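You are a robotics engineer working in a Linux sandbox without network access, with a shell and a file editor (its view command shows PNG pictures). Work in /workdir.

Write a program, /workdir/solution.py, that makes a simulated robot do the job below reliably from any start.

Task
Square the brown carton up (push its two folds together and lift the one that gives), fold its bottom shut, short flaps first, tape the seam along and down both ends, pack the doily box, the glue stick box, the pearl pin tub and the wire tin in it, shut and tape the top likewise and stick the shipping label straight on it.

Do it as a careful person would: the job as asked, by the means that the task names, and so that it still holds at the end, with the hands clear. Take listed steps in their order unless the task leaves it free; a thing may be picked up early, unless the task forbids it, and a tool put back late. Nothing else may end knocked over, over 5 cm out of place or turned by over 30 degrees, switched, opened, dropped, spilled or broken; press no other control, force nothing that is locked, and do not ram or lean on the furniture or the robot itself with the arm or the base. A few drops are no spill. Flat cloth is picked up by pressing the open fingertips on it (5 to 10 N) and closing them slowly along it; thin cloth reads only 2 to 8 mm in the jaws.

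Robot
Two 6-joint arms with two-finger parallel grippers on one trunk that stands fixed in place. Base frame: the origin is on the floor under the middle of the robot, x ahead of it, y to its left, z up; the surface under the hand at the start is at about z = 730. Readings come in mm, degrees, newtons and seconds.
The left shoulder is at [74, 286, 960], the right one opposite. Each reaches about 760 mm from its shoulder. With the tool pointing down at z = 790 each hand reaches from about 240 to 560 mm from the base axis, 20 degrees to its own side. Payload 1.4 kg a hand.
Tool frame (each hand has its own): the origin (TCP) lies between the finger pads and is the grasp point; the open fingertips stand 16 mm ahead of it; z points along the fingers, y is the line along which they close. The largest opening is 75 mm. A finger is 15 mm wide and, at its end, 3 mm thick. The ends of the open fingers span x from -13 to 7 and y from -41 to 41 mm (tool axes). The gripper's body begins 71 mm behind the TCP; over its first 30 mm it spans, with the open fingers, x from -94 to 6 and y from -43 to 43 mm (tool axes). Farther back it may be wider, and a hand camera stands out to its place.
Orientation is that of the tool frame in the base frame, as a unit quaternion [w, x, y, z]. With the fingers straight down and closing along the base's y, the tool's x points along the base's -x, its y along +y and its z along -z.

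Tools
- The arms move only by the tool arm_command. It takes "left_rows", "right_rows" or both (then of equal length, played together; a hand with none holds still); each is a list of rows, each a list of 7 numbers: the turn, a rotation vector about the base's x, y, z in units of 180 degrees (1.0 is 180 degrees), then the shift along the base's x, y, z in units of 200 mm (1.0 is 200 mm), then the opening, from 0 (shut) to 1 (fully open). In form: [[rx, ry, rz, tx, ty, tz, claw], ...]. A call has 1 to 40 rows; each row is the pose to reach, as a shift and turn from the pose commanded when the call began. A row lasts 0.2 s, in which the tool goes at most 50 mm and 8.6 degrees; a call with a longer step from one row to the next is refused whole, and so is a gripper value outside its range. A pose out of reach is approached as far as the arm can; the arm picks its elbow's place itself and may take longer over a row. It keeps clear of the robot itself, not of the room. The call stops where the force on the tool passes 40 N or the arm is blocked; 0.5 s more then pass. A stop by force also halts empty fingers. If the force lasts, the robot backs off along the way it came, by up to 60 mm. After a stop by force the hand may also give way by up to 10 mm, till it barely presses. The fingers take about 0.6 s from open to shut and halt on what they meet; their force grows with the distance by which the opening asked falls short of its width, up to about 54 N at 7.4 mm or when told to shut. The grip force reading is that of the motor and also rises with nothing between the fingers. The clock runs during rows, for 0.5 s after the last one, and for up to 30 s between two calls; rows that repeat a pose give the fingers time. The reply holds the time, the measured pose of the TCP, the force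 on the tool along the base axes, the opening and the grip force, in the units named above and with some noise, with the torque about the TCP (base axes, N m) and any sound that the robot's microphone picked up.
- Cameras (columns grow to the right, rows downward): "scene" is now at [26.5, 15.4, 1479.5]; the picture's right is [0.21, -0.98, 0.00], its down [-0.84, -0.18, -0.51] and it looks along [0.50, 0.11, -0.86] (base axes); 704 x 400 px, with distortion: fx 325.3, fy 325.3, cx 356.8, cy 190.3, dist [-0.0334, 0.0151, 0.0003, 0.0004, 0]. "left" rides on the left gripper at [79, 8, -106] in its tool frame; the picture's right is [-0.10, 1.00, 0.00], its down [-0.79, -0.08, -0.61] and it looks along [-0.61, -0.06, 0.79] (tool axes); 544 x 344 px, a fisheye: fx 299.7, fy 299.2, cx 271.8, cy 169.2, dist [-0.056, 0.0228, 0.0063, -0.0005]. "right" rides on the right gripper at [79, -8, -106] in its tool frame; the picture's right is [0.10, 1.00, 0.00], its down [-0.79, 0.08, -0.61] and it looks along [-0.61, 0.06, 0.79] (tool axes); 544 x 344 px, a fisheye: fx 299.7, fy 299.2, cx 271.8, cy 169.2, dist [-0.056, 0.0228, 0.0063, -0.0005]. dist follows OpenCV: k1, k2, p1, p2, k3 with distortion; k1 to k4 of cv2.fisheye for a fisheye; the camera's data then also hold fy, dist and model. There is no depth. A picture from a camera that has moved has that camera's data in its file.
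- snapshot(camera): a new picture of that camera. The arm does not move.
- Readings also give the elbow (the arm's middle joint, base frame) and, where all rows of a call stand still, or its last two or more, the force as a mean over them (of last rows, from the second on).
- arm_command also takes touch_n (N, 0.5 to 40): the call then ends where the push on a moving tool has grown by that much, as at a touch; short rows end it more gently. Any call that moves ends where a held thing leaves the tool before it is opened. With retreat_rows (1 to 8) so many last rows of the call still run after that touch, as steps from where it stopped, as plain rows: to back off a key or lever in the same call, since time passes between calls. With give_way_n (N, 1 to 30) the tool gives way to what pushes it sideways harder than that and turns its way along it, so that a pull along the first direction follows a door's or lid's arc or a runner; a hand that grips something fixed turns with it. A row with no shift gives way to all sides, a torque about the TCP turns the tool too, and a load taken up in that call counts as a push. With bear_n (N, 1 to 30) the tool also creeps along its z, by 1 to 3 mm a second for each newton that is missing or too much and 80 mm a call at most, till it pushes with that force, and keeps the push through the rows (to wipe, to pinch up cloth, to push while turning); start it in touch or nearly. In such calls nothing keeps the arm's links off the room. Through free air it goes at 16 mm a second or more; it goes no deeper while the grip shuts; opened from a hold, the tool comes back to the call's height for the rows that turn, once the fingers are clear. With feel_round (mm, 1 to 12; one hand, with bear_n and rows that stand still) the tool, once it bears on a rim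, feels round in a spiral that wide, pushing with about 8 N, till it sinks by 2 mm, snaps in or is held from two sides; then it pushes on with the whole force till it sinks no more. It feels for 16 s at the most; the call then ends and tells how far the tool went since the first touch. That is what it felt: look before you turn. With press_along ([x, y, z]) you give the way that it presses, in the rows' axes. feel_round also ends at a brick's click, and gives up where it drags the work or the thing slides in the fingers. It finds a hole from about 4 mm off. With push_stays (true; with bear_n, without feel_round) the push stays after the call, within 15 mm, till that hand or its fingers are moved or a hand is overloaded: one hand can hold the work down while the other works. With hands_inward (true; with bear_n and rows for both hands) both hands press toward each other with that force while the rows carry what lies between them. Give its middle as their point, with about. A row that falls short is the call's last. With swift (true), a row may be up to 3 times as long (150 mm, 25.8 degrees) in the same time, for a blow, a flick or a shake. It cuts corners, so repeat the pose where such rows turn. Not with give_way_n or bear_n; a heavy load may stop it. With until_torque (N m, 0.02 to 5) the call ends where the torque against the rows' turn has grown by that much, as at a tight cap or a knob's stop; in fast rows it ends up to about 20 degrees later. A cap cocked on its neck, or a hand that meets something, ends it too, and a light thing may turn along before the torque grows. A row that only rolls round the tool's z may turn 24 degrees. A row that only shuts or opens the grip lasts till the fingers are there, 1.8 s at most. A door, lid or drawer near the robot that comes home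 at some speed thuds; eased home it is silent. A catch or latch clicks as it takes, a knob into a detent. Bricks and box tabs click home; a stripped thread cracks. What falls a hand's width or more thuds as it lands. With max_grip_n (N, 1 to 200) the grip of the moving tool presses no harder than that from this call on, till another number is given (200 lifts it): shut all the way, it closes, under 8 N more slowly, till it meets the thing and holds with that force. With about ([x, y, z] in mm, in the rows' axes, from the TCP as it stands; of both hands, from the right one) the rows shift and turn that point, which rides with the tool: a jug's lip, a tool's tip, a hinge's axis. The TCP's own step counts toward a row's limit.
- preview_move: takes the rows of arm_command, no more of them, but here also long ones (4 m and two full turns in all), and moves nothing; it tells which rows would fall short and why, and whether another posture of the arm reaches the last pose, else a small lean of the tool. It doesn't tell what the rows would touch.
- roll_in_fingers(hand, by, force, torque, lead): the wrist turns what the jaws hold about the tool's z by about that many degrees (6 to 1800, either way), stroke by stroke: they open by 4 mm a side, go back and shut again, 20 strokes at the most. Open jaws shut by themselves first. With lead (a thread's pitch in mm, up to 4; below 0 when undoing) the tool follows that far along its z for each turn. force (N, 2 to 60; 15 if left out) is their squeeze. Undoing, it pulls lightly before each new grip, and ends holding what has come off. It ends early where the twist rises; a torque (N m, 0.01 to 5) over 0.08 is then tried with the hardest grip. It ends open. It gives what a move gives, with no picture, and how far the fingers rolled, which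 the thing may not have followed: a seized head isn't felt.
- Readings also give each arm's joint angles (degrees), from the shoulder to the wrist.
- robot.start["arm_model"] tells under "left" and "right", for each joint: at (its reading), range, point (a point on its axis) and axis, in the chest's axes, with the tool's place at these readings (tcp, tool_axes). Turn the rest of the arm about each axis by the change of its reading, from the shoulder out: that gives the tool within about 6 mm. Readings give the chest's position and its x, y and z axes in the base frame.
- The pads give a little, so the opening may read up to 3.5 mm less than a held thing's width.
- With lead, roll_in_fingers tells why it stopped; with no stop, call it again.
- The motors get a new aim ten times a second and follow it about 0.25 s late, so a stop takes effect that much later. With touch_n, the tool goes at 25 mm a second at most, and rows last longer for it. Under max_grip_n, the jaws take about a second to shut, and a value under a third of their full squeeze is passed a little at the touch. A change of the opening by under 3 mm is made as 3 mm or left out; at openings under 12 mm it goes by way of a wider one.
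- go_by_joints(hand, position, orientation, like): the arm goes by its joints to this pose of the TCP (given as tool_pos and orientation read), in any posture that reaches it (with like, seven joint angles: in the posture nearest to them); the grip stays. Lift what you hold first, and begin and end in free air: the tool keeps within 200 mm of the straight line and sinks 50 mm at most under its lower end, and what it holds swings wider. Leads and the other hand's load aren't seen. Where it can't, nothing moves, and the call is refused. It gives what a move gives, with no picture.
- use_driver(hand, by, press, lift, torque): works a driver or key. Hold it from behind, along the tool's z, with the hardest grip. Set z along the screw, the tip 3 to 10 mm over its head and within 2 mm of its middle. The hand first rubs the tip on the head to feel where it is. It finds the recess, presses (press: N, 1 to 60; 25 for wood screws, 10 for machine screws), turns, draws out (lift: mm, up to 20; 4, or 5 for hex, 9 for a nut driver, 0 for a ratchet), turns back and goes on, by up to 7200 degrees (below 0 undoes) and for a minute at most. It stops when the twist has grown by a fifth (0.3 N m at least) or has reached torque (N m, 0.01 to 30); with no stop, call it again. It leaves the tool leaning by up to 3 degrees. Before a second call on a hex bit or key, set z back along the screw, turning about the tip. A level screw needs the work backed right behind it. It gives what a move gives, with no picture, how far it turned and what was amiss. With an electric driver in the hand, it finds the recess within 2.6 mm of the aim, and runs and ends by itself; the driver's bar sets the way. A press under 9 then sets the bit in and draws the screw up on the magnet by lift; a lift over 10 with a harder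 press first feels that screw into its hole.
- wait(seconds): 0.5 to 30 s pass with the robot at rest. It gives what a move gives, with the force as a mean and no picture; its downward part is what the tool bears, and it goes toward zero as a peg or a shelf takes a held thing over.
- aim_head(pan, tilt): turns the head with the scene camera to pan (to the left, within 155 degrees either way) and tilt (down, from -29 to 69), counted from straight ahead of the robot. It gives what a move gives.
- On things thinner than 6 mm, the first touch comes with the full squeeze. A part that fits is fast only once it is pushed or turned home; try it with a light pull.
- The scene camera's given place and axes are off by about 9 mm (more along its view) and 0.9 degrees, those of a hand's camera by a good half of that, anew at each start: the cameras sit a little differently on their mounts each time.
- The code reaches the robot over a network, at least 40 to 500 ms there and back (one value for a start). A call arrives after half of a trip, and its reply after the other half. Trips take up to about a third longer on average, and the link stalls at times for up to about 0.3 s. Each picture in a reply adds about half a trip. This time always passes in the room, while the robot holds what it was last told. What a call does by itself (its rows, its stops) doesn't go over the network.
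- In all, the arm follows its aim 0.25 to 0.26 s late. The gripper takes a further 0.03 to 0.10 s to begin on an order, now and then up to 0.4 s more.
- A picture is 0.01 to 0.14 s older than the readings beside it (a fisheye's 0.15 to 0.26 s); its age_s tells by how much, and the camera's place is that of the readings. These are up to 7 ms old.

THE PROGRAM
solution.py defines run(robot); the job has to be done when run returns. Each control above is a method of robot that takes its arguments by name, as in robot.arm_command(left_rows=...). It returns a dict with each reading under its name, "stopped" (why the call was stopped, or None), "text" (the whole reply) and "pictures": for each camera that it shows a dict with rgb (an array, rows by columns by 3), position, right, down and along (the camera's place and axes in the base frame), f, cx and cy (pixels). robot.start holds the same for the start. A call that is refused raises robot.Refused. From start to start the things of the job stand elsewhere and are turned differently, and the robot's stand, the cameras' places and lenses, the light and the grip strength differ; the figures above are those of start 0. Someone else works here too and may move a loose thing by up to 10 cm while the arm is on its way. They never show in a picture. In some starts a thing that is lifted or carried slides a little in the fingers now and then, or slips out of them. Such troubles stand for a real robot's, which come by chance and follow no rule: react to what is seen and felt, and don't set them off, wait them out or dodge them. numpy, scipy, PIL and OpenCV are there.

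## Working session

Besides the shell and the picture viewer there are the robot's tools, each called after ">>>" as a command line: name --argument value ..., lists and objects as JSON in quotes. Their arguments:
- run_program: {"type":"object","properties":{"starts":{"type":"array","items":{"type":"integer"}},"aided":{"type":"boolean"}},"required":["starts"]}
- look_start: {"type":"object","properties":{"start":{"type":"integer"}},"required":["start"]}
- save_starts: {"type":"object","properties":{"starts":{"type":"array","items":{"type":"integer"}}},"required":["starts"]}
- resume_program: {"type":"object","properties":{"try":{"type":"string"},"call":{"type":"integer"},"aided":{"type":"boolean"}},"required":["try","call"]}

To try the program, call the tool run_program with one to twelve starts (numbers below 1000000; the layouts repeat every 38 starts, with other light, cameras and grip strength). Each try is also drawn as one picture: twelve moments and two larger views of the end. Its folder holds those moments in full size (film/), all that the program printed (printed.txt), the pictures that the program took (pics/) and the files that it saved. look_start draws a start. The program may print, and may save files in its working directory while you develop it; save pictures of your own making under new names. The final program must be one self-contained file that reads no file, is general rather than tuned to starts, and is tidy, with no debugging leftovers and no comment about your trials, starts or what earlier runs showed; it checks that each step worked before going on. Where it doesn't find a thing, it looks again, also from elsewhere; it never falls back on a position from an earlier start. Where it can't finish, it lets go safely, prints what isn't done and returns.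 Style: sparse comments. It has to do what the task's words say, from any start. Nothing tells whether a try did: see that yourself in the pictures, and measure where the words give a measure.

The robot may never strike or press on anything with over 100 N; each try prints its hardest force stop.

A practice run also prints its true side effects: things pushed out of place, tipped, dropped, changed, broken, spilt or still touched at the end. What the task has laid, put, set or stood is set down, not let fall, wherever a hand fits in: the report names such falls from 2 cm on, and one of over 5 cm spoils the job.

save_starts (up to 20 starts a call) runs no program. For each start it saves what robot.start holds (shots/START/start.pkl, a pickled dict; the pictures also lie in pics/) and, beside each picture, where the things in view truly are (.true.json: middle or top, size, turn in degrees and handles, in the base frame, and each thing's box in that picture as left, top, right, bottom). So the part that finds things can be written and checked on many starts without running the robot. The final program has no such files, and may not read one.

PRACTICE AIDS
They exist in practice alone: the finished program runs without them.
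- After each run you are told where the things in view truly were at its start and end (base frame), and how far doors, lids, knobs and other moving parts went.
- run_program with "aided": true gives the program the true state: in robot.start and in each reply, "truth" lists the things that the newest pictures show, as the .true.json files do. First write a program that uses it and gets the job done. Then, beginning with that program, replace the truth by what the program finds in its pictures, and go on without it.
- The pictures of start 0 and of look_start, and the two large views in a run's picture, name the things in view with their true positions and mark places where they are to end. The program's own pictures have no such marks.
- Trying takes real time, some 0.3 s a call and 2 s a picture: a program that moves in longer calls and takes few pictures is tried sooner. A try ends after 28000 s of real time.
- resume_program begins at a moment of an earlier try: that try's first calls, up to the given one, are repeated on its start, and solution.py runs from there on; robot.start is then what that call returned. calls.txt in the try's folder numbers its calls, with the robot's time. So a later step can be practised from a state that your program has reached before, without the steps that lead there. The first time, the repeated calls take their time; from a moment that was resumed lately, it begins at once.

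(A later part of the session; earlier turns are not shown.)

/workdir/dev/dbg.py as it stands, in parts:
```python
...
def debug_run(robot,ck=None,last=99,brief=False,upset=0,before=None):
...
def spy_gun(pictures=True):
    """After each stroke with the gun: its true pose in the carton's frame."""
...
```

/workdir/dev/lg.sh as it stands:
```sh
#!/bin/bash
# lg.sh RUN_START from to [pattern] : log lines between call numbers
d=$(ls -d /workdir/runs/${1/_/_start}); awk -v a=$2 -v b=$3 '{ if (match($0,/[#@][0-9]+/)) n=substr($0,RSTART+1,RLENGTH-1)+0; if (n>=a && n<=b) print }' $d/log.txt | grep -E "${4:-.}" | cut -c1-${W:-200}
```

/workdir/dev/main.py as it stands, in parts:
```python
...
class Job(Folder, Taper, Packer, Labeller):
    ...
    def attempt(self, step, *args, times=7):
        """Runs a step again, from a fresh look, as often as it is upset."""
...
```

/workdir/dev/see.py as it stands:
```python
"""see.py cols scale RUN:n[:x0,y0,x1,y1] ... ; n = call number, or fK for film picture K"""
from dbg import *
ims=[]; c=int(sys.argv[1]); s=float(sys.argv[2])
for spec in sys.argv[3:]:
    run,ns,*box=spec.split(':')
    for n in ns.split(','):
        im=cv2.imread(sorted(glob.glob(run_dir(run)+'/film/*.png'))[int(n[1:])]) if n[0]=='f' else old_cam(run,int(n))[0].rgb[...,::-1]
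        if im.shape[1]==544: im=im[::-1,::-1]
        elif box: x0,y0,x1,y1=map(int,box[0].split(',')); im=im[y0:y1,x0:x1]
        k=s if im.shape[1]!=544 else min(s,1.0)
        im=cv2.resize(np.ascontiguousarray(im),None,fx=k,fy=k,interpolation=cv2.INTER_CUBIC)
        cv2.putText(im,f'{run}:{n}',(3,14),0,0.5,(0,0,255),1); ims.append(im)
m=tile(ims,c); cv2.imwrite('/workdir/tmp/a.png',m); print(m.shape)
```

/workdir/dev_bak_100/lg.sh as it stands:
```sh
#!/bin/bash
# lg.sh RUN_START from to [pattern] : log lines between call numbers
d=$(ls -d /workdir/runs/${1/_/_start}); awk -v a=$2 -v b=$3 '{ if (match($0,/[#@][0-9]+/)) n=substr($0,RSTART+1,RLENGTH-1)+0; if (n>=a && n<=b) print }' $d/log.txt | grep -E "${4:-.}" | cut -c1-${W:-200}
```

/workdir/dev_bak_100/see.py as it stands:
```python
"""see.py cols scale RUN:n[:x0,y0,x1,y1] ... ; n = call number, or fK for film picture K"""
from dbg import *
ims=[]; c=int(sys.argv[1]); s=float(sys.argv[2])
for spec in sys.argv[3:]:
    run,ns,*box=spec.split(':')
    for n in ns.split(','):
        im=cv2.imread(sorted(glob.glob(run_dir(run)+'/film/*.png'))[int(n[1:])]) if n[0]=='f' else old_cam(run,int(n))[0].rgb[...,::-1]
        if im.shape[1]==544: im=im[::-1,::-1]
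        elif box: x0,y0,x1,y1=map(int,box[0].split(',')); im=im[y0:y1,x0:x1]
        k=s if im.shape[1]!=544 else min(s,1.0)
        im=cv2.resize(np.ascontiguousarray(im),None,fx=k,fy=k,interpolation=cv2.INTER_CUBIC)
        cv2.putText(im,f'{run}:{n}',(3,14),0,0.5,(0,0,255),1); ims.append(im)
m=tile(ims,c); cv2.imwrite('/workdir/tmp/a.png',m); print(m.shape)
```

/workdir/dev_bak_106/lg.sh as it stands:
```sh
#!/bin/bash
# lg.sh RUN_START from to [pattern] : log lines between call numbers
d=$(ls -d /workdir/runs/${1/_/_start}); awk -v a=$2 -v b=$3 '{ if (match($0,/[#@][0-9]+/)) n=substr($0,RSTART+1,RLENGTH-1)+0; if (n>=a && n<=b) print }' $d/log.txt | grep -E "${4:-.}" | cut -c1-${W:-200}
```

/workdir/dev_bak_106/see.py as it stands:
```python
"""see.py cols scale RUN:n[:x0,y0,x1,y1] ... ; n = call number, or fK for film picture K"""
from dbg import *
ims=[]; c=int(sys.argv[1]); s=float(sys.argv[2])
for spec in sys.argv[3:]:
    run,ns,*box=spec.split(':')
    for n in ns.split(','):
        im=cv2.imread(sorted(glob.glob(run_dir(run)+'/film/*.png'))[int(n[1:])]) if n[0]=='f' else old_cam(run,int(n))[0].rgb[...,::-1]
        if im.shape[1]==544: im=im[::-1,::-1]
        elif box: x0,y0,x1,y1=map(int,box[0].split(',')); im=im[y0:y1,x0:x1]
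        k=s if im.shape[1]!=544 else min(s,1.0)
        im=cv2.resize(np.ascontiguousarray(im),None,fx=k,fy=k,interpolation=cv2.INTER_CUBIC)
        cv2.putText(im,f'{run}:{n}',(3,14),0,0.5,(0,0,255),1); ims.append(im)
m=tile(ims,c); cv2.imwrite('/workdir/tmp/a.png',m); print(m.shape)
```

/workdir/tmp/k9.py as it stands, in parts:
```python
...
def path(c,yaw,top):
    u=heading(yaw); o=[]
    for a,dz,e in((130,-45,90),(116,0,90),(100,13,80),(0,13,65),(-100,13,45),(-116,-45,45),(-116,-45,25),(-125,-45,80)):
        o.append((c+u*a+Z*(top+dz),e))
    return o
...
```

```bash
cd /workdir/dev; grep "^== 5" ../runs/111_start24/log.txt; W=150 ./lg.sh 111_20 225 287 "~|HEARD|carton"; for s in 19 20 21 22 23 24; do echo $s; grep -E "~ (wall|top|left wall)|taped \[" ../runs/111_start$s/log.txt | cut -c1-70 | paste - - - - ; done
cat > ../solution.py <<'E'
import sys; sys.path.insert(0,'/workdir/dev')
from dbg import *
def run(robot):
    spy_gun()
    class Stop(Stuck): pass
    def before(job):
        job.attempt=lambda step,*a: Job.attempt(job,step,*a,times=1)
    debug_run(robot,'111_24/5',last=5,before=None)
E
```

```text
== 5 taping the bottom call 197 t329 | c[358, -111, 846] y-44 t90 bbf=38 fbf=53 lbf=89 lw=88 rbf=90
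@226 carton [420.1 -60.2] -43.2 skew 84.8 [90.  90.  51.  33.8] agree 0.74 err [1.  5.6] 1.8 -2.4 | c[366, -114, 846] y-45 t90 bbf=50 fbf=53 ftf=2 lbf
@228 carton [420.4 -60.2] -43.2 skew 84.7 [90.  90.  51.  34.5] agree 0.73 err [1.2 5.6] 1.8 -2.5 | c[366, -114, 846] y-45 t90 bbf=50 fbf=53 ftf=2 lbf
  ~ wall [106.   -1.2 -53.6] 7.489854278105147
  #247 HEARD rip draw:169<tape:182
  #248 HEARD rip draw:169<tape:184
  ~ top [72.6 -8.7  4.5] [-0.5 -1.4  4.9]
  #249 HEARD rip draw:169<tape:188
  #255 HEARD rip, rip, rip draw:169<tape:193
  #256 HEARD rip draw:169<tape:195
  #257 HEARD rip draw:169<tape:197
  #258 HEARD rip draw:169<tape:198
  ~ left wall [-111.5   -3.2  -51.2] -5.029021927520712 -5.081263543300906
  #261 HEARD snap draw:169<tape:202
@276 carton [420.4 -62.2] -43.5 skew 85.1 [90.  90.  90.  90.8] agree 0.80 err [2.2 3.6] 0.5 -2.2 | c[366, -115, 846] y-44 t90 bbf=90 fbf=90 ftf=2 lbf
== 6 turning the carton over call 287 t476 | c[366, -115, 846] y-44 t90 bbf=90 fbf=90 ftf=2 lbf=90 lw=87 rbf=90
19
  ~ wall [105.1  -0.6 -52.8] 6.060274683868114	  ~ top [74.1 -7.   4.9] [-0.8 -1.3  3.5]	  ~ left wall [-111.2   -4.4  -51. ] -6.722283007362168 -3.99500635239	@300 taped [1.0, 1.0, 1.0] 0.2s
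  ~ wall [103.5  -1.3 -42. ] 7.803119285261805	  ~ top [71.7 -8.7  4.5] [ 1.9 -0.6  3.8]	  ~ left wall [-111.5   -4.5  -43.5] -5.824516811356083 -4.33673982987	@516 taped [1.0, 1.0, 1.0] 0.3s
20
  ~ wall [106.   -1.2 -53.6] 7.489854278105147	  ~ top [72.6 -8.7  4.5] [-0.5 -1.4  4.9]	  ~ left wall [-111.5   -3.2  -51.2] -5.029021927520712 -5.08126354330	@287 taped [1.0, 1.0, 1.0] 0.2s
  ~ wall [103.3  -2.2 -42.7] 8.767659982268324	  ~ top [70.2 -6.8  5. ] [ 2.8 -0.9  3.5]	  ~ left wall [-113.3   -2.1  -43.6] -6.221844548482802 -4.96617053509	@513 taped [1.0, 1.0, 1.0] 0.3s
21
  ~ wall [ 99.   -3.7 -52.3] 9.957867759460955	  ~ top [67.3 -3.8  8.2] [-1.1 -0.7  6.5]	  ~ left wall [-111.4   -5.8  -49.6] -6.231369897513405 -1.60112749869	@278 taped [0.0, 0.0, 0.11] 0.2s
  ~ wall [103.5  -1.5 -52.8] 4.896787436132673	  ~ top [74.9  0.3 13.1] [0.3 0.2 6.2]	  ~ left wall [-118.5   -0.8  -49.3] -5.7995550885625295 2.44965094752	@370 taped [1.0, 1.0, 1.0] 0.2s
  ~ wall [100.7  -3.  -43.1] 8.782308369243557	  ~ top [102.  -24.7  -3.2] [ 4.8 -3.  -2.4]	  ~ top [100.7 -22.9   0.5] [ 2.4 -6.  -3.8]	  ~ left wall [-66.4 -33.    9.1] 2.038042740799148 7.523523919571062
@584 taped [0.58, 0.0, 1.0] 0.3s	  ~ wall [101.7  -2.1 -43.5] 8.26589952895427	  ~ top [101.9 -20.3  -1.6] [ 5.3 -2.7 -1.5]	  ~ top [ 98.8 -16.1   3.6] [ 4.2 -4.1 -1.4]
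  ~ left wall [-64.1 -33.5   8.3] -1.4005589195771817 1.96176466676047	@667 taped [0.59, 0.0, 1.0] 0.2s	  ~ wall [103.1  -0.9 -43.2] 8.473386438143631	  ~ top [102.4 -20.4  -2.2] [-0.7 -3.7 -4.2]
  ~ top [ 98.9 -17.5   4.4] [ 3.1 -4.1 -2.1]	  ~ left wall [-43.3 -50.4  49.6] -4.902203360693056 2.903241955052863	@748 taped [0.48, 0.0, 1.0] 0.3s	  ~ wall [102.8  -1.9 -42.7] 6.856816453003537
  ~ top [103.8 -21.7  -2.8] [ 2.2 -2.9 -4.2]	  ~ top [ 99.5 -17.1   3.3] [ 1.8 -3.9 -3.7]	  ~ left wall [-63.9 -31.8   8.4] -0.6343100977623031 4.07890730464430	
22
  ~ wall [102.9  -2.4 -52.7] 8.236899682554212	  ~ top [70.  -6.8  5.2] [-0.2 -0.1  1.1]	  ~ left wall [-112.3   -4.7  -53.3] -7.209125197064672 -4.91228727316	@256 taped [1.0, 1.0, 1.0] 0.2s
  ~ wall [101.4  -1.6 -41.9] 8.766788615358216	  ~ top [68.4 -8.   4.2] [ 0.8 -0.9  4.4]	  ~ left wall [-112.2   -5.   -44.1] -5.5131123897349505 -5.8744350931	@474 taped [1.0, 1.0, 1.0] 0.3s
23
  ~ wall [103.8  -1.6 -52.6] 9.05156723845052	  ~ top [73.2 -5.6  7.2] [-1.9 -0.9  3.3]	  ~ left wall [-115.1   -2.4  -52.9] -5.589782308786644 -2.18423136741	@266 taped [1.0, 1.0, 1.0] 0.2s
  ~ wall [103.6  -2.2 -42.1] 8.83025294761498	  ~ top [71.9 -6.5  6.4] [ 1.6 -0.9  4.1]	  ~ left wall [-113.4   -3.8  -43.6] -4.979866975721987 -2.62803215052	@480 taped [1.0, 1.0, 1.0] 0.3s
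24
  ~ wall [ 99.6  -2.7 -51.8] 7.679006300038905	  ~ top [68.2 -8.2  5. ] [-2.5 -0.9  3.5]	  ~ left wall [-112.3   -6.5  -53.9] -4.737481623354985 -4.63580247830	@261 taped [0.17, 0.0, 1.0] 0.2s
  ~ wall [104.3   0.6 -52.7] 9.591001281209607	  ~ top [72.4 -5.   6. ] [1.8 0.  4.1]	  ~ left wall [-102.1  -11.9  -48.2] -5.2419918687090545 -4.1281650813	@335 taped [1.0, 1.0, 1.0] 0.3s
  ~ wall [103.1   0.4 -41.8] 8.204887407755617	  ~ top [71.2 -6.   5.5] [ 1.4 -0.5  4.1]	  ~ left wall [-112.6   -5.3  -43.9] -6.435736261944288 -4.28218125512	@587 taped [1.0, 1.0, 1.0] 0.2s
```

>>> resume_program --try "111_start24" --call 197 --aided true

```text
start 24: the program ran to its end; ended at 622 s after 166 calls; force stops 0; side effects: none; picture: runs/112_start24/film.png
truly, at the start (base frame, mm): brown carton middle [342.0, -72.0, 732.0], turned -60.0 degrees; doily box middle [477.0, 101.0, 746.0], turned -173.0 degrees; brown carton inside top [308.0, -92.0, 803.0], turned -60.0 degrees; glue stick box middle [312.0, 208.0, 741.0], turned 116.0 degrees; pearl pin tub middle [567.0, -272.0, 747.0], turned -71.0 degrees; wire tin middle [630.0, -340.0, 743.0], turned -62.0 degrees; shipping label middle [488.0, 291.0, 805.0], turned -117.0 degrees; brown carton left top flap middle [394.0, -8.0, 738.0], turned to 0.0 degrees (shut 90.0, open 0.0); brown carton left wall middle [327.0, -46.0, 738.0], turned to 2.0 degrees (shut 90.0, open 0.0); brown carton front top flap middle [413.0, -32.0, 732.0], turned to 0.0 degrees (shut 90.0, open 0.0); brown carton left bottom flap middle [260.0, -84.0, 738.0], turned to 0.0 degrees (shut 90.0, open 0.0); label feeder middle [511.0, 280.0, 767.0], turned -117.0 degrees; brown carton front bottom flap middle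 [271.0, -112.0, 732.0], turned to 0.0 degrees (shut 90.0, open 0.0); teal tape gun middle [444.0, -456.0, 759.0], turned 17.0 degrees; brown carton right bottom flap middle [359.0, -258.0, 734.0], turned to -0.0 degrees (shut 90.0, open 0.0); brown carton back bottom flap middle [341.0, -234.0, 741.0], turned to 0.0 degrees (shut 90.0, open 0.0)
truly, at the end (base frame, mm): brown carton middle [352.0, -111.0, 846.0], turned -45.0 degrees; doily box middle [331.0, 320.0, 746.0], turned -176.0 degrees; brown carton inside top [402.0, -60.0, 886.0], turned -45.0 degrees; glue stick box middle [312.0, 208.0, 741.0], turned 116.0 degrees; pearl pin tub middle [567.0, -272.0, 747.0], turned -71.0 degrees; wire tin middle [471.0, -306.0, 743.0], turned -73.0 degrees; shipping label middle [488.0, 291.0, 805.0], turned -117.0 degrees; doily ruffle middle [214.0, 504.0, 769.0], turned 31.0 degrees; ribbon bow middle [320.0, 524.0, 762.0], turned 101.0 degrees; doily ruffle middle [132.0, 488.0, 769.0], turned -16.0 degrees; doily ruffle middle [280.0, 604.0, 769.0], turned -63.0 degrees; doily ruffle middle [198.0, 588.0, 769.0], turned -110.0 degrees; pick board middle [206.0, 546.0, 743.0], turned -79.0 degrees; teal tape gun middle [451.0, -463.0, 759.0], turned 63.0 degrees; label feeder middle [511.0, 280.0, 767.0], turned -117.0 degrees; brown carton front bottom flap middle [377.0, -86.0, 892.0], turned to 90.3 degrees (shut 90.0, open 0.0)
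truly, parts that move: brown carton left top flap turns from 90 (shut) to 0 (open) degrees: 0 at the start, 0 to 0 on the way, 0 at the end; brown carton left wall turns from 90 (shut) to 0 (open) degrees: 2 at the start, 2 to 135 on the way, 90 at the end; brown carton front top flap turns from 90 (shut) to 0 (open) degrees: 0 at the start, -2.5 to 2.2 on the way, 1.8 at the end; brown carton left bottom flap turns from 90 (shut) to 0 (open) degrees: 0 at the start, -4.9 to 97.4 on the way, 89.9 at the end; brown carton front bottom flap turns from 90 (shut) to 0 (open) degrees: 0 at the start, 0 to 90.4 on the way, 90.3 at the end; brown carton right bottom flap turns from 90 (shut) to 0 (open) degrees: -0 at the start, -0 to 161.7 on the way, 90 at the end; brown carton back bottom flap turns from 90 (shut) to 0 (open) degrees: 0 at the start, -1.3 to 90.3 on the way, 90.3 at the end; brown carton back top flap turns from 90 (shut) to 0 (open) degrees: 0 at the start, -1.3 to 10.1 on the way, -1.1 at the end
35.5  -91.8  -55.3] tilt 29 side -11 | est [-132.9  -80.9  -57.2] tilt 29 | F[-0.8  1.3 -3.4] 
  g#249 tape:206<tape_seam:190 true [181.7  31.3  76.2] tilt -1 side -5 | est [183.7  18.9  71. ] tilt 0 | F[-1.8 -4.4 -6.9] 
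@269 taped [0.0, 0.0, 0.0] 0.3s
!! #269 Upset the tape doesn't run along the whole seam and down both ends tape_seam:194<attempt:15
  g#294 tape:172<tape_seam:190 true [ 190.5 -248.5   79.5] tilt -100 side -62 | est [322.5 -96.7   5.1] tilt -90 | F[-0.5  0.1 -5. ] 
  g#305 tape:178<tape_seam:190 true [155.9   1.8 -47.8] tilt -9 side -1 | est [151.6   5.6 -52.1] tilt -10 | F[ 2.1  0.7 -2.1] 
  g#307 draw:169<tape:179 true [117.2   1.8 -48.7] tilt -10 side -2 | est [103.6   5.  -51.3] tilt -12 | F[ 8.3  0.4 -3.6] 
  g#309 draw:169<tape:182 true [101.8   1.8  23.5] tilt 3 side -2 | est [97.2  6.  18.6] tilt 3 | F[ 1.4  0.8 -4. ] 
  g#311 draw:169<tape:184 true [77.5 -2.5 12.8] tilt 10 side -0 | est [72.  -2.5  5.1] tilt 9 | F[0.3 0.6 4.5] 
  g#313 draw:169<tape:188 true [22.2 -1.7 12.9] tilt 12 side -1 | est [15.3 -1.8  5.1] tilt 11 | F[ 1.2 -0.1  1.8] 
  g#322 draw:169<tape:193 true [-84.7  -5.3  12.7] tilt 33 side -0 | est [-85.6  -4.1   6.7] tilt 32 | F[-0.6  1.6  2.6] 
  g#324 draw:169<tape:195 true [-125.1   -3.2  -18.6] tilt 56 side -2 | est [-126.1    2.7  -23.8] tilt 55 | F[-0.3 -0.  -3.5] 
  g#326 draw:169<tape:197 true [-116.2   -6.7  -15.8] tilt 57 side -0 | est [-111.    -3.2  -19.6] tilt 56 | F[-6.6  0.3 -4.1] 
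  g#328 draw:169<tape:198 true [-116.2   -6.7  -49.8] tilt 57 side -0 | est [-111.2   -2.9  -53.2] tilt 57 | F[-5.9 -0.4 -1.5] 
  g#330 draw:169<tape:202 true [-115.9   -3.9  -51. ] tilt 50 side -1 | est [-111.3    0.4  -54.3] tilt 49 | F[-7.3  1.9 -2.9] 
  g#332 draw:169<tape:202 true [-116.7   -3.2  -51.2] tilt 43 side -2 | est [-110.9    0.8  -54.8] tilt 43 | F[-5.9  0.1 -5. ] 
  g#334 draw:169<tape:202 true [-116.1   -2.5  -49.8] tilt 38 side -2 | est [-111.4    1.9  -54.5] tilt 37 | F[-8.4  1.6 -2.2] 
  g#336 draw:169<tape:202 true [-121.    -1.   -51.4] tilt 31 side -2 | est [-113.4    3.4  -54.9] tilt 31 | F[-8.6  0.6 -1.1] 
  g#338 draw:169<tape:203 true [-142.2   -2.5  -53.4] tilt 31 side -1 | est [-142.4    1.6  -57.7] tilt 30 | F[ 0.1 -0.9 -4.2] 
  g#343 tape:206<tape_seam:190 true [193.7   1.8  77.3] tilt -0 side -1 | est [192.6   7.9  72.3] tilt 0 | F[-3.3 -2.8 -6. ] 
@363 taped [1.0, 1.0, 1.0] 0.3s
== 6 turning the carton over call 363 t622 | c[352, -111, 846] y-45 t90 bbf=90 fbf=90 ftf=2 lbf=90 lw=90 rbf=90
```

```bash
cd /workdir/dev; W=200 ./lg.sh 111_21 485 530 | grep -v "bear:"; n=$(grep -o "^@[0-9]* carton" ../runs/111_start21/log.txt | tr -dc "0-9\n" | awk '$1>519 && $1<530' | head -1); python3 see.py 3 2.5 111_21:$n:290,120,450,260 111_21:$(grep -o "^@[0-9]* carton" ../runs/111_start21/log.txt | tr -dc "0-9\n" | awk '$1>560' | head -1):290,120,450,260  111_24:250:280,110,440,250
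```

```text
@486 carton [436.8 -54.5] -44.5 skew 88.4 [ 5.  8.  0. 12.] agree 0.86 err [ 7.4 -3.7] 0.5 -1.7 | c[480, 0, 777] y-45 t90 bbf=90 btf=6 fbf=90 lbf=90 lw=90 rbf=90 0.1s
  #487 shut:245<shut_flaps:147  L [355.7  24.4 934.9] F[-0.4  0.1  0.7] o70.2 R [ 549.6 -171.1  945.4] F[-4.5 -0.9 -1.4] o70.2   
@488 expect [-1.7  1.1  0.7] c[480, 0, 777] y-45 t90 bbf=90 btf=6 fbf=90 lbf=90 lw=90 rbf=90
  #489 arrive:69<shut:247  L [355.5  24.6 865.8] F[0.  0.4 1.6] o70.2 R [ 549.3 -170.1  876.8] F[ 0.6 -0.4  0.1] o70.2   
  #490 shut:248<shut_flaps:147 {'max_grip_n': 200} L [355.   24.4 864.7] F[ 0.5  0.  -0.3] o2.5   
  #491 fold:229<shut:249  L [351.8  26.8 865.1] F[-2.8  3.9  0.6] o2.5 R [ 521.2 -142.7  881. ] F[ 4.3 -7.6 11.4] o69.5   
  ~ fold right False 28 11 [-3.1  2.4  0.4] [ 4.3 -7.6 11.4]
  #492 fold:229<shut:249  L [344.9  34.7 864.6] F[-4.   6.   1.1] o2.5 R [ 517.9 -131.9  875.4] F[ 7.  -9.6 14. ] o69.2   
  ~ fold right False 45 35 [-9.8 10.3 -0.2] [ 7.  -9.6 14. ]
  #493 fold:229<shut:249  L [339.6  41.4 864.2] F[-0.6  4.1  4.5] o2.5 R [ 529.4 -126.8  837.8] F[  8.  -15.5  30.6] o68.5   
  ~ fold right False 110 83 [-14.9  16.9  -0.6] [  8.  -15.5  30.6]
  #494 shut:250<shut_flaps:147 {'max_grip_n': 200} R [ 498.6 -123.2  794.1] F[-3.6 -0.5  1.3] o18.2   
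  #495 shut:251<shut_flaps:147 {'seconds': 1.5} L [336.1  44.1 864.4] F[-2.9  3.2  6.8] o2.5 R [ 498.8 -123.1  794.6] F[-1.4 -1.2  0.3] o18.0   
  #496 shut:252<shut_flaps:147  R [ 508.  -133.5  924. ] F[-1.4  0.9 -1.6] o70.5   
  #497 arrive:69<shut:253  R [ 432.1 -146.5  867.5] F[1.  1.1 1.7] o70.5   
  #498 shut:254<shut_flaps:147 {'max_grip_n': 200} R [ 428.2 -151.3  866.4] F[-2.3 -0.8  1.5] o2.8   
  #499 shut:255<shut_flaps:147 {'max_grip_n': 200} L [353.8  24.8 864.9] F[-1.3  1.6 -0.3] o39.5   
  #500 shut:256<shut_flaps:147  L [356.   24.5 917.9] F[ 0.2 -0.5 -1. ] o39.5   
  #501 arrive:69<shut:263  L [364.7  83.8 876.4] F[-1.8  0.1  1. ] o60.5   
  #502 fold:229<shut:264  L [395.5  53.7 870.8] F[-6.3  5.   2.1] o60.5 R [ 426.7 -149.3  866.7] F[ 1.2 -4.2  0.3] o2.8   
  ~ fold left False 28 3 [-1.4  2.2  0.3] [-6.3  5.   2.1]
  #503 fold:229<shut:264  L [404.3  45.2 863.2] F[-5.5  3.7  2.4] o60.5 R [ 427.8 -149.3  866.5] F[-0.6 -2.9  0.1] o2.8   
  ~ fold left False 45 10 [-0.3  2.2  0.1] [-5.5  3.7  2.4]
  #504 fold:229<shut:264  L [423.   27.4 833.3] F[-4.2  3.3  4.1] o60.5 R [ 429.7 -150.9  866.8] F[ 2.5 -0.5  1.8] o2.5   
  ~ fold left False 92 21 [1.6 0.6 0.4] [-4.2  3.3  4.1]
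  #505 shut:265<shut_flaps:147 {'max_grip_n': 200} R [ 429.6 -149.3  865.8] F[ 1.2  0.6 -0.1] o39.5   
  #506 shut:266<shut_flaps:147  R [ 431.8 -148.5  926. ] F[ 2.9  1.  -1.3] o39.5   
  #507 shut:275<shut_flaps:147  R [ 344.6 -175.8  922.6] F[1.2 0.3 0. ] o71.8   
  #508 arrive:69<shut:276  R [ 294.3 -109.7  855.5] F[0.4 0.5 1.3] o71.8   
  #509 fold:229<shut:277  L [418.3  15.5 833.5] F[-1.1  5.9  4.5] o60.8 R [337.9 -69.1 859.7] F[-4.2 -4.6  2.9] o71.5   
  ~ fold right True 28 -17 [ -5.7 -11.    0.1] [-4.2 -4.6  2.9]
  #510 fold:229<shut:277  L [418.9  15.7 833.7] F[2.5 0.8 7.9] o61.0 R [337.9 -71.6 853.2] F[-2.1 -1.5  6.2] o72.0   
  ~ fold right True 45 -19 [ -5.1 -10.8   0.3] [-2.1 -1.5  6.2]
  #511 fold:229<shut:277  L [425.   20.3 833.7] F[-1.  -0.7  4.9] o60.8 R [349.7 -57.4 807.7] F[0.4 0.6 4.9] o72.2   
  ~ fold right True 90 -17 [ 1.  -6.3  0.5] [0.4 0.6 4.9]
  #512 shut:278<shut_flaps:147  R [349.4 -59.5 804.7] F[-0.6 -1.3 11.5] o72.2   
  ~ far 2.6104359222324973
  #513 shut:287<shut_flaps:147  L [458.8  72.4 888.2] F[0.7 0.1 1. ] o0.0   
  #514 fold:229<shut:290  L [414.9  29.2 880.6] F[7.7 4.1 1.7] o0.0 R [350.5 -57.1 806.5] F[-6.5 -5.2 12.2] o72.2   
  ~ fold left True 28 -9 [1.7 1.7 1.6] [7.7 4.1 1.7]
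  #515 fold:229<shut:290  L [413.1  27.4 873. ] F[2.8 4.1 7.5] o0.0 R [350.3 -56.8 806.1] F[-5.9 -7.5 13.9] o72.5   
  ~ fold left True 45 -8 [1.5 2.  1.2] [2.8 4.1 7.5]
  #516 fold:229<shut:290  L [402.1  18.2 838.8] F[-0.6  1.5 10.1] o0.0 R [348.6 -57.8 804.7] F[ 0.5 -0.4 10.5] o72.8   
  ~ fold left True 90 -5 [-0.2  1.  -0.2] [-0.6  1.5 10.1]
  #517 shut:291<shut_flaps:147 {'seconds': 2} L [402.   18.2 838.8] F[0.2 0.2 9.8] o0.0 R [348.6 -57.8 804.7] F[-1.8 -1.4 11.1] o72.8   
  #518 shut:292<shut_flaps:147  L [406.6  19.  851.7] F[ 0.  -0.6  1.1] o0.0 R [348.2 -59.2 821.2] F[-1.1 -0.3  1.7] o71.8  stopped in row 3 (right hand): the held thing left the tool; the commanded p
  #519 shut:292<shut_flaps:147  L [453.   48.8 969.4] F[-0.5  0.3 -1.6] o0.0 R [309.9 -96.4 924.6] F[1.6 1.5 0.2] o71.8   
  #520 shut_flaps:148<attempt:15  L [ 288.1  404.3 1013.2] F[-1.9 -0.6 -0.6] o0.0 R [ 267.5 -438.8  995.6] F[ 1.5  0.  -0.3] o71.8   
  #521 anchor left moved [-11.    4.5 -11.6] shut_flaps:148<attempt:15
@523 carton [430.2 -52.2] -43.8 skew 88.9 [90.  90.   7.  24.2] agree 0.75 err [ 5.9 -5.4] 1.2 -1.2 | c[475, 4, 777] y-45 t90 bbf=90 btf=51 fbf=90 ftf=50 lbf=90 ltf=87 lw=90 rbf=90 0.2s
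== 12 taping the top call 523 t981 | c[475, 4, 777] y-45 t90 bbf=90 btf=51 fbf=90 ftf=50 lbf=90 ltf=87 lw=90 rbf=90 | doily -26,-14,23 y0 t4 | glue 3,42,18 y2 t0 | pearl 6,-12,54 y-33 t4 | wire -52,-1
@524 carton [430.3 -51.9] -44.6 skew 88.7 [90.  90.   5.2 24.8] agree 0.75 err [ 6.  -5.1] 0.4 -1.4 | c[475, 4, 777] y-45 t90 bbf=90 btf=51 fbf=90 ftf=50 lbf=90 ltf=87 lw=90 rbf=90 0.2s
@525 locate tape gun worth 0.84 [ 495.5 -450.5   57.4] err [-0.5 -0.5] 0.4 0.2s
@525 locate upturned tape gun worth 0.00 [0. 0. 0.] err [-496.  450.] -57.0 0.0s
@526 carton [430.  -52.4] -44.4 skew 89.6 [90.  90.   9.  24.5] agree 0.75 err [ 5.6 -5.6] 0.6 -0.5 | c[475, 4, 777] y-45 t90 bbf=90 btf=51 fbf=90 ftf=50 lbf=90 ltf=87 lw=90 rbf=90 0.1s
  #527 take_gun:80<tape_seam:189  R [ 485.7 -501.2  815.6] F[ 0.1 -0.5  1.4] o71.8   
  #528 view:36<confirm:113 {'seconds': 0.5} L [ 277.   408.7 1001.3] F[0.7 0.  0.9] o0.0 R [ 485.5 -501.2  815.7] F[-0.9 -0.1  0.4] o71.8   
@529 confirm tape gun  err [-0.4 -2.4] -0.2
  #530 take_gun:83<tape_seam:189 {'touch_n': 15} R [ 485.4 -500.9  760.2] F[ 0.6 -1.  -0.6] o56.8   
(350, 1200, 3)
```

View /workdir/tmp/a.png

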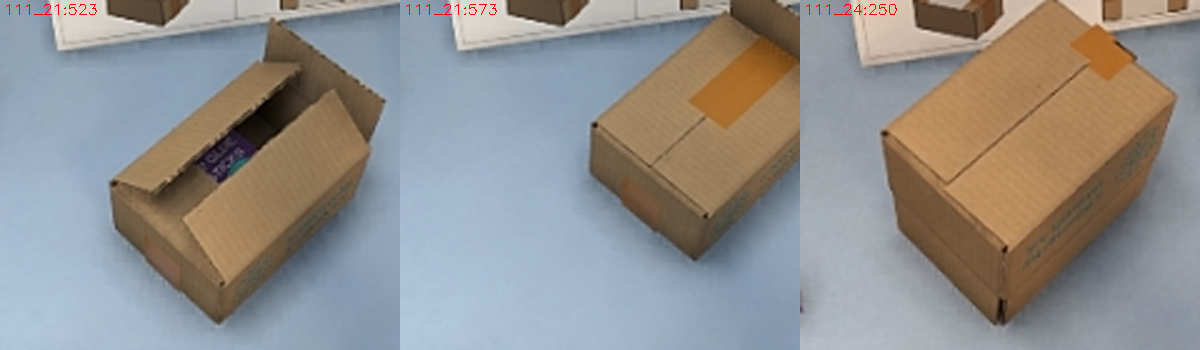

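```bash
cd /workdir/dev; grep -E "g#|HEARD|~ " ../runs/112_start24/log.txt | cut -c1-170 | head -32; python3 see.py 4 2.2 112_24:$(grep -o "g#[0-9]*" ../runs/112_start24/log.txt | tr -dc "0-9\n" | sed -n 2,9p | paste -sd,):290,80,450,250
```

```text
  g#208 tape:172<tape_seam:190 true [ 184.8 -258.9   83.4] tilt -102 side -62 | est [ 316.6 -108.2    6.5] tilt -91 | F[-0.4  0.4 -5.9] 
  g#215 tape:178<tape_seam:190 true [155.    5.8 -49.6] tilt -10 side -2 | est [152.9   6.5 -53.8] tilt -10 | F[ 1.6  0.6 -3.8] 
  g#217 draw:169<tape:179 true [116.1   2.2 -49.4] tilt -12 side -2 | est [105.7   1.1 -51.6] tilt -13 | F[ 8.5  1.1 -3.4] 
  ~ wall [ 97.9  -0.9 -51.6] 8.576587944639886
  g#219 draw:169<tape:182 true [105.4  -0.2  23.5] tilt 4 side -2 | est [101.    1.4  19.1] tilt 3 | F[ 1.5  0.9 -3.8] 
  g#221 draw:169<tape:184 true [80.1 -5.8 13. ] tilt 10 side -2 | est [76.1 -7.5  5.7] tilt 9 | F[1.8 0.9 4.7] 
  ~ top [66.5 -7.5  5.7] [ 1.9 -0.7  4.7]
  g#223 draw:169<tape:188 true [27.3 -8.6 12.9] tilt 12 side -2 | est [ 20.7 -10.    5.8] tilt 11 | F[1.6 2.1 2.7] 
  g#228 draw:169<tape:193 true [-72.  -81.2  12.5] tilt 32 side -11 | est [-74.8 -71.7   6.9] tilt 31 | F[ 1.9 -0.5  1. ] 
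  g#230 draw:169<tape:195 true [-111.5 -103.1  -20.9] tilt 55 side -15 | est [-115.5  -76.1  -24.1] tilt 54 | F[-0.4  0.6 -3. ] 
  g#232 draw:169<tape:197 true [-106.6 -103.1  -20.6] tilt 55 side -15 | est [-104.1  -75.5  -22. ] tilt 55 | F[-4.7 -2.4 -4.4] 
  g#234 draw:169<tape:198 true [-106.6 -103.1  -52.6] tilt 55 side -15 | est [-103.8  -75.6  -54.1] tilt 55 | F[-6.1 -2.2 -3.2] 
  ~ left wall [-117.7   -2.9  -54.1] -6.451815757613999 -4.054792515952272
  g#236 draw:169<tape:202 true [-107.6  -98.3  -54.6] tilt 48 side -15 | est [-104.1  -75.3  -56. ] tilt 48 | F[-4.  -2.2 -4.5] 
  g#238 draw:169<tape:202 true [-109.1  -94.9  -55. ] tilt 42 side -14 | est [-103.7  -75.2  -56.3] tilt 42 | F[-8.  -1.1 -4.2] 
  g#240 draw:169<tape:202 true [-112.8  -91.8  -54.5] tilt 35 side -13 | est [-105.7  -75.2  -56.9] tilt 36 | F[-4.7 -2.8 -3.2] 
  g#242 draw:169<tape:202 true [-118.3  -85.1  -52.4] tilt 28 side -13 | est [-108.9  -71.8  -55.1] tilt 30 | F[-7.4 -2.7 -1.5] 
  g#244 draw:169<tape:203 true [-135.5  -91.8  -55.3] tilt 29 side -11 | est [-132.9  -80.9  -57.2] tilt 29 | F[-0.8  1.3 -3.4] 
  g#249 tape:206<tape_seam:190 true [181.7  31.3  76.2] tilt -1 side -5 | est [183.7  18.9  71. ] tilt 0 | F[-1.8 -4.4 -6.9] 
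  g#294 tape:172<tape_seam:190 true [ 190.5 -248.5   79.5] tilt -100 side -62 | est [322.5 -96.7   5.1] tilt -90 | F[-0.5  0.1 -5. ] 
  g#305 tape:178<tape_seam:190 true [155.9   1.8 -47.8] tilt -9 side -1 | est [151.6   5.6 -52.1] tilt -10 | F[ 2.1  0.7 -2.1] 
  g#307 draw:169<tape:179 true [117.2   1.8 -48.7] tilt -10 side -2 | est [103.6   5.  -51.3] tilt -12 | F[ 8.3  0.4 -3.6] 
  ~ wall [102.1  -0.7 -51.3] 8.278390735692236
  #308 HEARD rip draw:169<tape:182
  g#309 draw:169<tape:182 true [101.8   1.8  23.5] tilt 3 side -2 | est [97.2  6.  18.6] tilt 3 | F[ 1.4  0.8 -4. ] 
  #310 HEARD rip draw:169<tape:184
  g#311 draw:169<tape:184 true [77.5 -2.5 12.8] tilt 10 side -0 | est [72.  -2.5  5.1] tilt 9 | F[0.3 0.6 4.5] 
  ~ top [70.4 -7.7  5.1] [0.6 0.2 4.5]
  #312 HEARD rip, rip draw:169<tape:188
  g#313 draw:169<tape:188 true [22.2 -1.7 12.9] tilt 12 side -1 | est [15.3 -1.8  5.1] tilt 11 | F[ 1.2 -0.1  1.8] 
  #321 HEARD rip, rip, rip, rip draw:169<tape:193
  g#322 draw:169<tape:193 true [-84.7  -5.3  12.7] tilt 33 side -0 | est [-85.6  -4.1   6.7] tilt 32 | F[-0.6  1.6  2.6] 
(748, 1408, 3)
```

View /workdir/tmp/a.png

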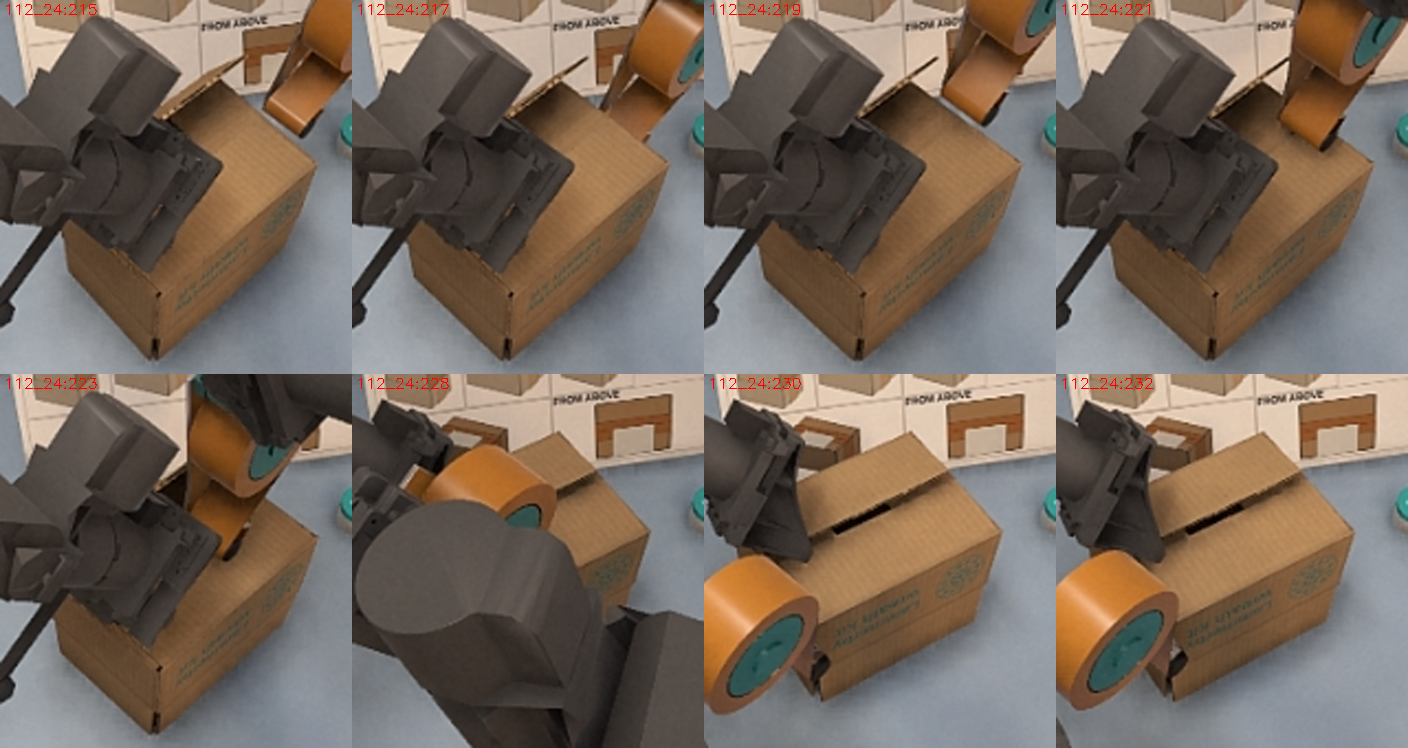

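```bash
cd /workdir/dev; for r in 111_21 111_24 111_20; do echo $r; W=175 ./lg.sh $r 140 166 | grep -A14 "~ far" | grep -v anchor; done; for f in ../runs/1[01]*/log.txt; do grep -hE "^== (4|12) " $f | grep -oE "(bbf|fbf|btf|ftf)=[0-9]+" | awk -F= '$2<80 && $2>12' | paste -sd' '; done | grep . | paste -sd'|'
```

```text
111_21
  ~ far 3.700982601406622
  #152 shut:287<shut_flaps:147  L [432.9  72.7 956.2] F[ 2.6 -0.9  1.2] o0.0   
  #153 fold:229<shut:290  L [402.2  38.5 953.2] F[ 2.   1.6 -0.7] o0.0 R [328.1 -53.  878.9] F[-1.4 -2.6  3. ] o72.0  stopped in row 10 (right hand): the held thing left the t
  #154 fold:229<shut:290  L [400.3  37.1 952.1] F[4.2 3.5 0.5] o0.0 R [328.8 -54.8 875.2] F[-4.7 -3.9 12.9] o72.0   
  ~ fold left True 28 3 [2.6 2.5 1.3] [4.2 3.5 0.5]
  #155 fold:229<shut:290  L [398.3  33.1 944.9] F[3.4 3.9 4.9] o0.0 R [328.6 -56.3 874.7] F[-5.6 -3.5 13.7] o72.0   
  ~ fold left True 45 15 [2.4 1.  0.8] [3.4 3.9 4.9]
  #156 fold:229<shut:290  L [403.   28.3 915.8] F[ 1.   3.  12.8] o0.0 R [326.8 -55.4 873.3] F[-1.6 -1.7 12. ] o72.5   
  ~ fold left True 90 43 [ 0.6  1.9 -0.6] [ 1.   3.  12.8]
  #157 shut:291<shut_flaps:147 {'seconds': 2} L [403.1  28.3 915.6] F[ 0.1  2.9 12.5] o0.0 R [326.8 -55.3 873.2] F[-1.4 -1.4 13.5] o72.5   
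  #158 shut:292<shut_flaps:147  L [400.2  31.7 920.6] F[ 0.5  1.2 -0.8] o0.0 R [320.3 -62.6 882.4] F[0.  1.2 2.6] o71.8  stopped in row 3 (right hand): the held thing left the
  #159 shut:292<shut_flaps:147  L [ 450.5   64.1 1039.8] F[ 0.6 -0.9  0.7] o0.0 R [286.2 -97.2 997.4] F[-0.3  1.1 -3. ] o71.5   
  #160 shut_flaps:148<attempt:15  L [ 309.2  418.8 1017.8] F[-0.9 -0.9 -2. ] o0.0 R [ 271.4 -436.6 1000.5] F[ 1.  -1.4  0.3] o71.5   
@163 carton [414.4 -61.4] -43.4 skew 85.8 [90.  90.  61.2 75. ] agree 0.75 err [ 3.2 -4.7] 0.6 -1.7 | c[359, -106, 846] y-44 t90 bbf=32 btf=-2 fbf=52 lbf=89 lw=87 rbf=92 0.1s
111_24
  ~ far 4.112273836115023
  #154 shut:287<shut_flaps:147  L [437.   66.4 957.5] F[-0.2  0.5  0.8] o0.0   
  #155 fold:229<shut:290  L [406.2  32.4 955.6] F[ 2.5  1.9 -0.4] o0.0 R [324.6 -50.9 883.4] F[-2.9 -2.2  3.4] o72.2  stopped in row 10 (right hand): the held thing left the t
  #156 fold:229<shut:290  L [403.7  30.2 953.9] F[2.8 3.7 2.9] o0.0 R [324.2 -52.5 879.1] F[-3.1 -3.4 12.8] o72.4   
  ~ fold left True 28 3 [1.9 1.8 0.7] [2.8 3.7 2.9]
  #157 fold:229<shut:290  L [402.5  27.  947.2] F[5.2 4.4 7.3] o0.0 R [324.2 -52.5 878.6] F[-2.9 -3.4 12.9] o72.4   
  ~ fold left True 45 15 [1.9 1.8 0.2] [5.2 4.4 7.3]
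  #158 fold:229<shut:290  L [402.6  18.6 916.6] F[ 0.8  1.5 10.1] o0.0 R [323.3 -53.5 877.4] F[-1.8 -2.  12.2] o72.7   
  ~ fold left True 90 38 [ 1.   0.8 -0.9] [ 0.8  1.5 10.1]
  #159 shut:291<shut_flaps:147 {'seconds': 2} L [402.7  18.6 916.5] F[ 0.3  2.1 10.3] o0.0 R [323.4 -53.5 877.5] F[-3.2 -0.5 12.5] o72.7   
  #160 shut:292<shut_flaps:147  L [403.9  26.  925.4] F[1.  0.5 1.2] o0.0 R [318.6 -57.3 893.8] F[-0.5 -0.4  1.5] o71.6  stopped in row 4 (right hand): the held thing left the
  #161 shut:292<shut_flaps:147  L [ 446.6   58.4 1035.5] F[-1.9  0.9 -2.1] o0.0 R [279.3 -96.7 996.4] F[ 0.2  0.3 -1.1] o71.6   
  #162 shut_flaps:148<attempt:15  L [ 304.4  417.8 1011.2] F[-1.8 -0.8 -2.4] o0.0 R [ 265.1 -446.8  995.5] F[ 0.1  0.7 -0.5] o71.6   
@165 carton [414.3 -60.7] -43.2 skew 86.0 [90.  90.  54.  47.5] agree 0.79 err [4.3 0.9] 0.8 -1.5 | c[358, -111, 846] y-44 t90 bbf=38 fbf=53 lbf=89 lw=88 rbf=90 0.1s
111_20
  ~ far 1.641882674810887
  #153 shut:287<shut_flaps:147  L [431.8  58.1 967.2] F[ 0.9 -1.   0.2] o0.0   
  #154 fold:229<shut:290  L [387.2  15.2 959.3] F[5.7 3.5 2.1] o0.0 R [333.2 -65.3 863.1] F[-5.3 -4.7 11.8] o72.0   
  ~ fold left True 28 -10 [1.3 4.7 1.8] [5.7 3.5 2.1]
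  #155 fold:229<shut:290  L [381.9  10.4 950.6] F[3.4 0.  6. ] o0.0 R [333.8 -66.5 862.9] F[-2.1 -1.1  9.8] o72.1   
  ~ fold left True 45 -15 [1.9 3.4 1.6] [3.4 0.  6. ]
  #156 fold:229<shut:290  L [373.5   4.2 916.4] F[-2.1  3.4 14.6] o0.0 R [332.2 -67.1 861.1] F[-1.5 -0.9 11.9] o72.3   
  ~ fold left True 90 -12 [ 0.4  2.9 -0.2] [-2.1  3.4 14.6]
  #157 shut:291<shut_flaps:147 {'seconds': 2} L [373.5   4.2 916.4] F[-1.4  3.  14.5] o0.0 R [332.2 -67.  861.1] F[-1.1 -0.1 11.2] o72.3   
  #158 shut:292<shut_flaps:147  L [ 415.    41.2 1038.7] F[-2.6  0.2 -1.5] o0.0 R [ 291.2 -104.5  984.5] F[-0.1  0.4  0.1] o71.6   
  #159 shut_flaps:148<attempt:15  L [ 282.7  410.1 1006.9] F[0.6 0.7 0.6] o0.0 R [ 271.2 -431.5  995. ] F[-1.2  0.8 -0.5] o71.6   
@162 carton [420.2 -60.6] -42.4 skew 85.8 [90.  90.  53.  26.2] agree 0.74 err [1.1 5.2] 2.6 -1.4 | c[366, -114, 846] y-45 t90 bbf=50 btf=2 fbf=53 ftf=2 lbf=89 lw=87 rbf=91 0.
== 4 getting the tape gun ready call 162 t259 | c[366, -114, 846] y-45 t90 bbf=50 btf=2 fbf=53 ftf=2 lbf=89 lw=87 rbf=91
@163 locate tape gun worth 0.85 [ 434.5 -412.4   18.8] err [3.5 2.6] -0.2 0.2s
@163 locate upturned tape gun worth 0.21 [ 524.1 -169.5  -16.4] err [ 93.1 245.5] -35.4 0.1s
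bbf=49 fbf=52 btf=53 ftf=49|bbf=50 fbf=53|bbf=50 fbf=53 btf=53 ftf=50|bbf=50 fbf=52|bbf=50 fbf=52|bbf=50 fbf=53 btf=53 ftf=50|bbf=50 fbf=53|bbf=50 fbf=53|bbf=50 fbf=53|bbf=50 fbf=52 btf=53 ftf=50|bbf=50 fbf=53 btf=53 ftf=50|bbf=50 fbf=53 btf=53 ftf=49|bbf=50 fbf=53 btf=53 ftf=50|bbf=52 fbf=52|bbf=50 fbf=52 btf=53 ftf=49|bbf=50 fbf=53 btf=53 ftf=50|bbf=50 fbf=53|bbf=50 fbf=53 btf=53 ftf=49|bbf=50 fbf=53 btf=53 ftf=50|bbf=50 fbf=52 btf=53 ftf=49|bbf=50 fbf=53 btf=53 ftf=50|bbf=51 fbf=53 btf=53 ftf=50|bbf=50 fbf=53 btf=53 ftf=50|bbf=32 fbf=52 btf=51 ftf=50|bbf=50 fbf=53 btf=53 ftf=50|bbf=50 fbf=53 btf=53 ftf=50|bbf=38 fbf=53 btf=53 ftf=50
```

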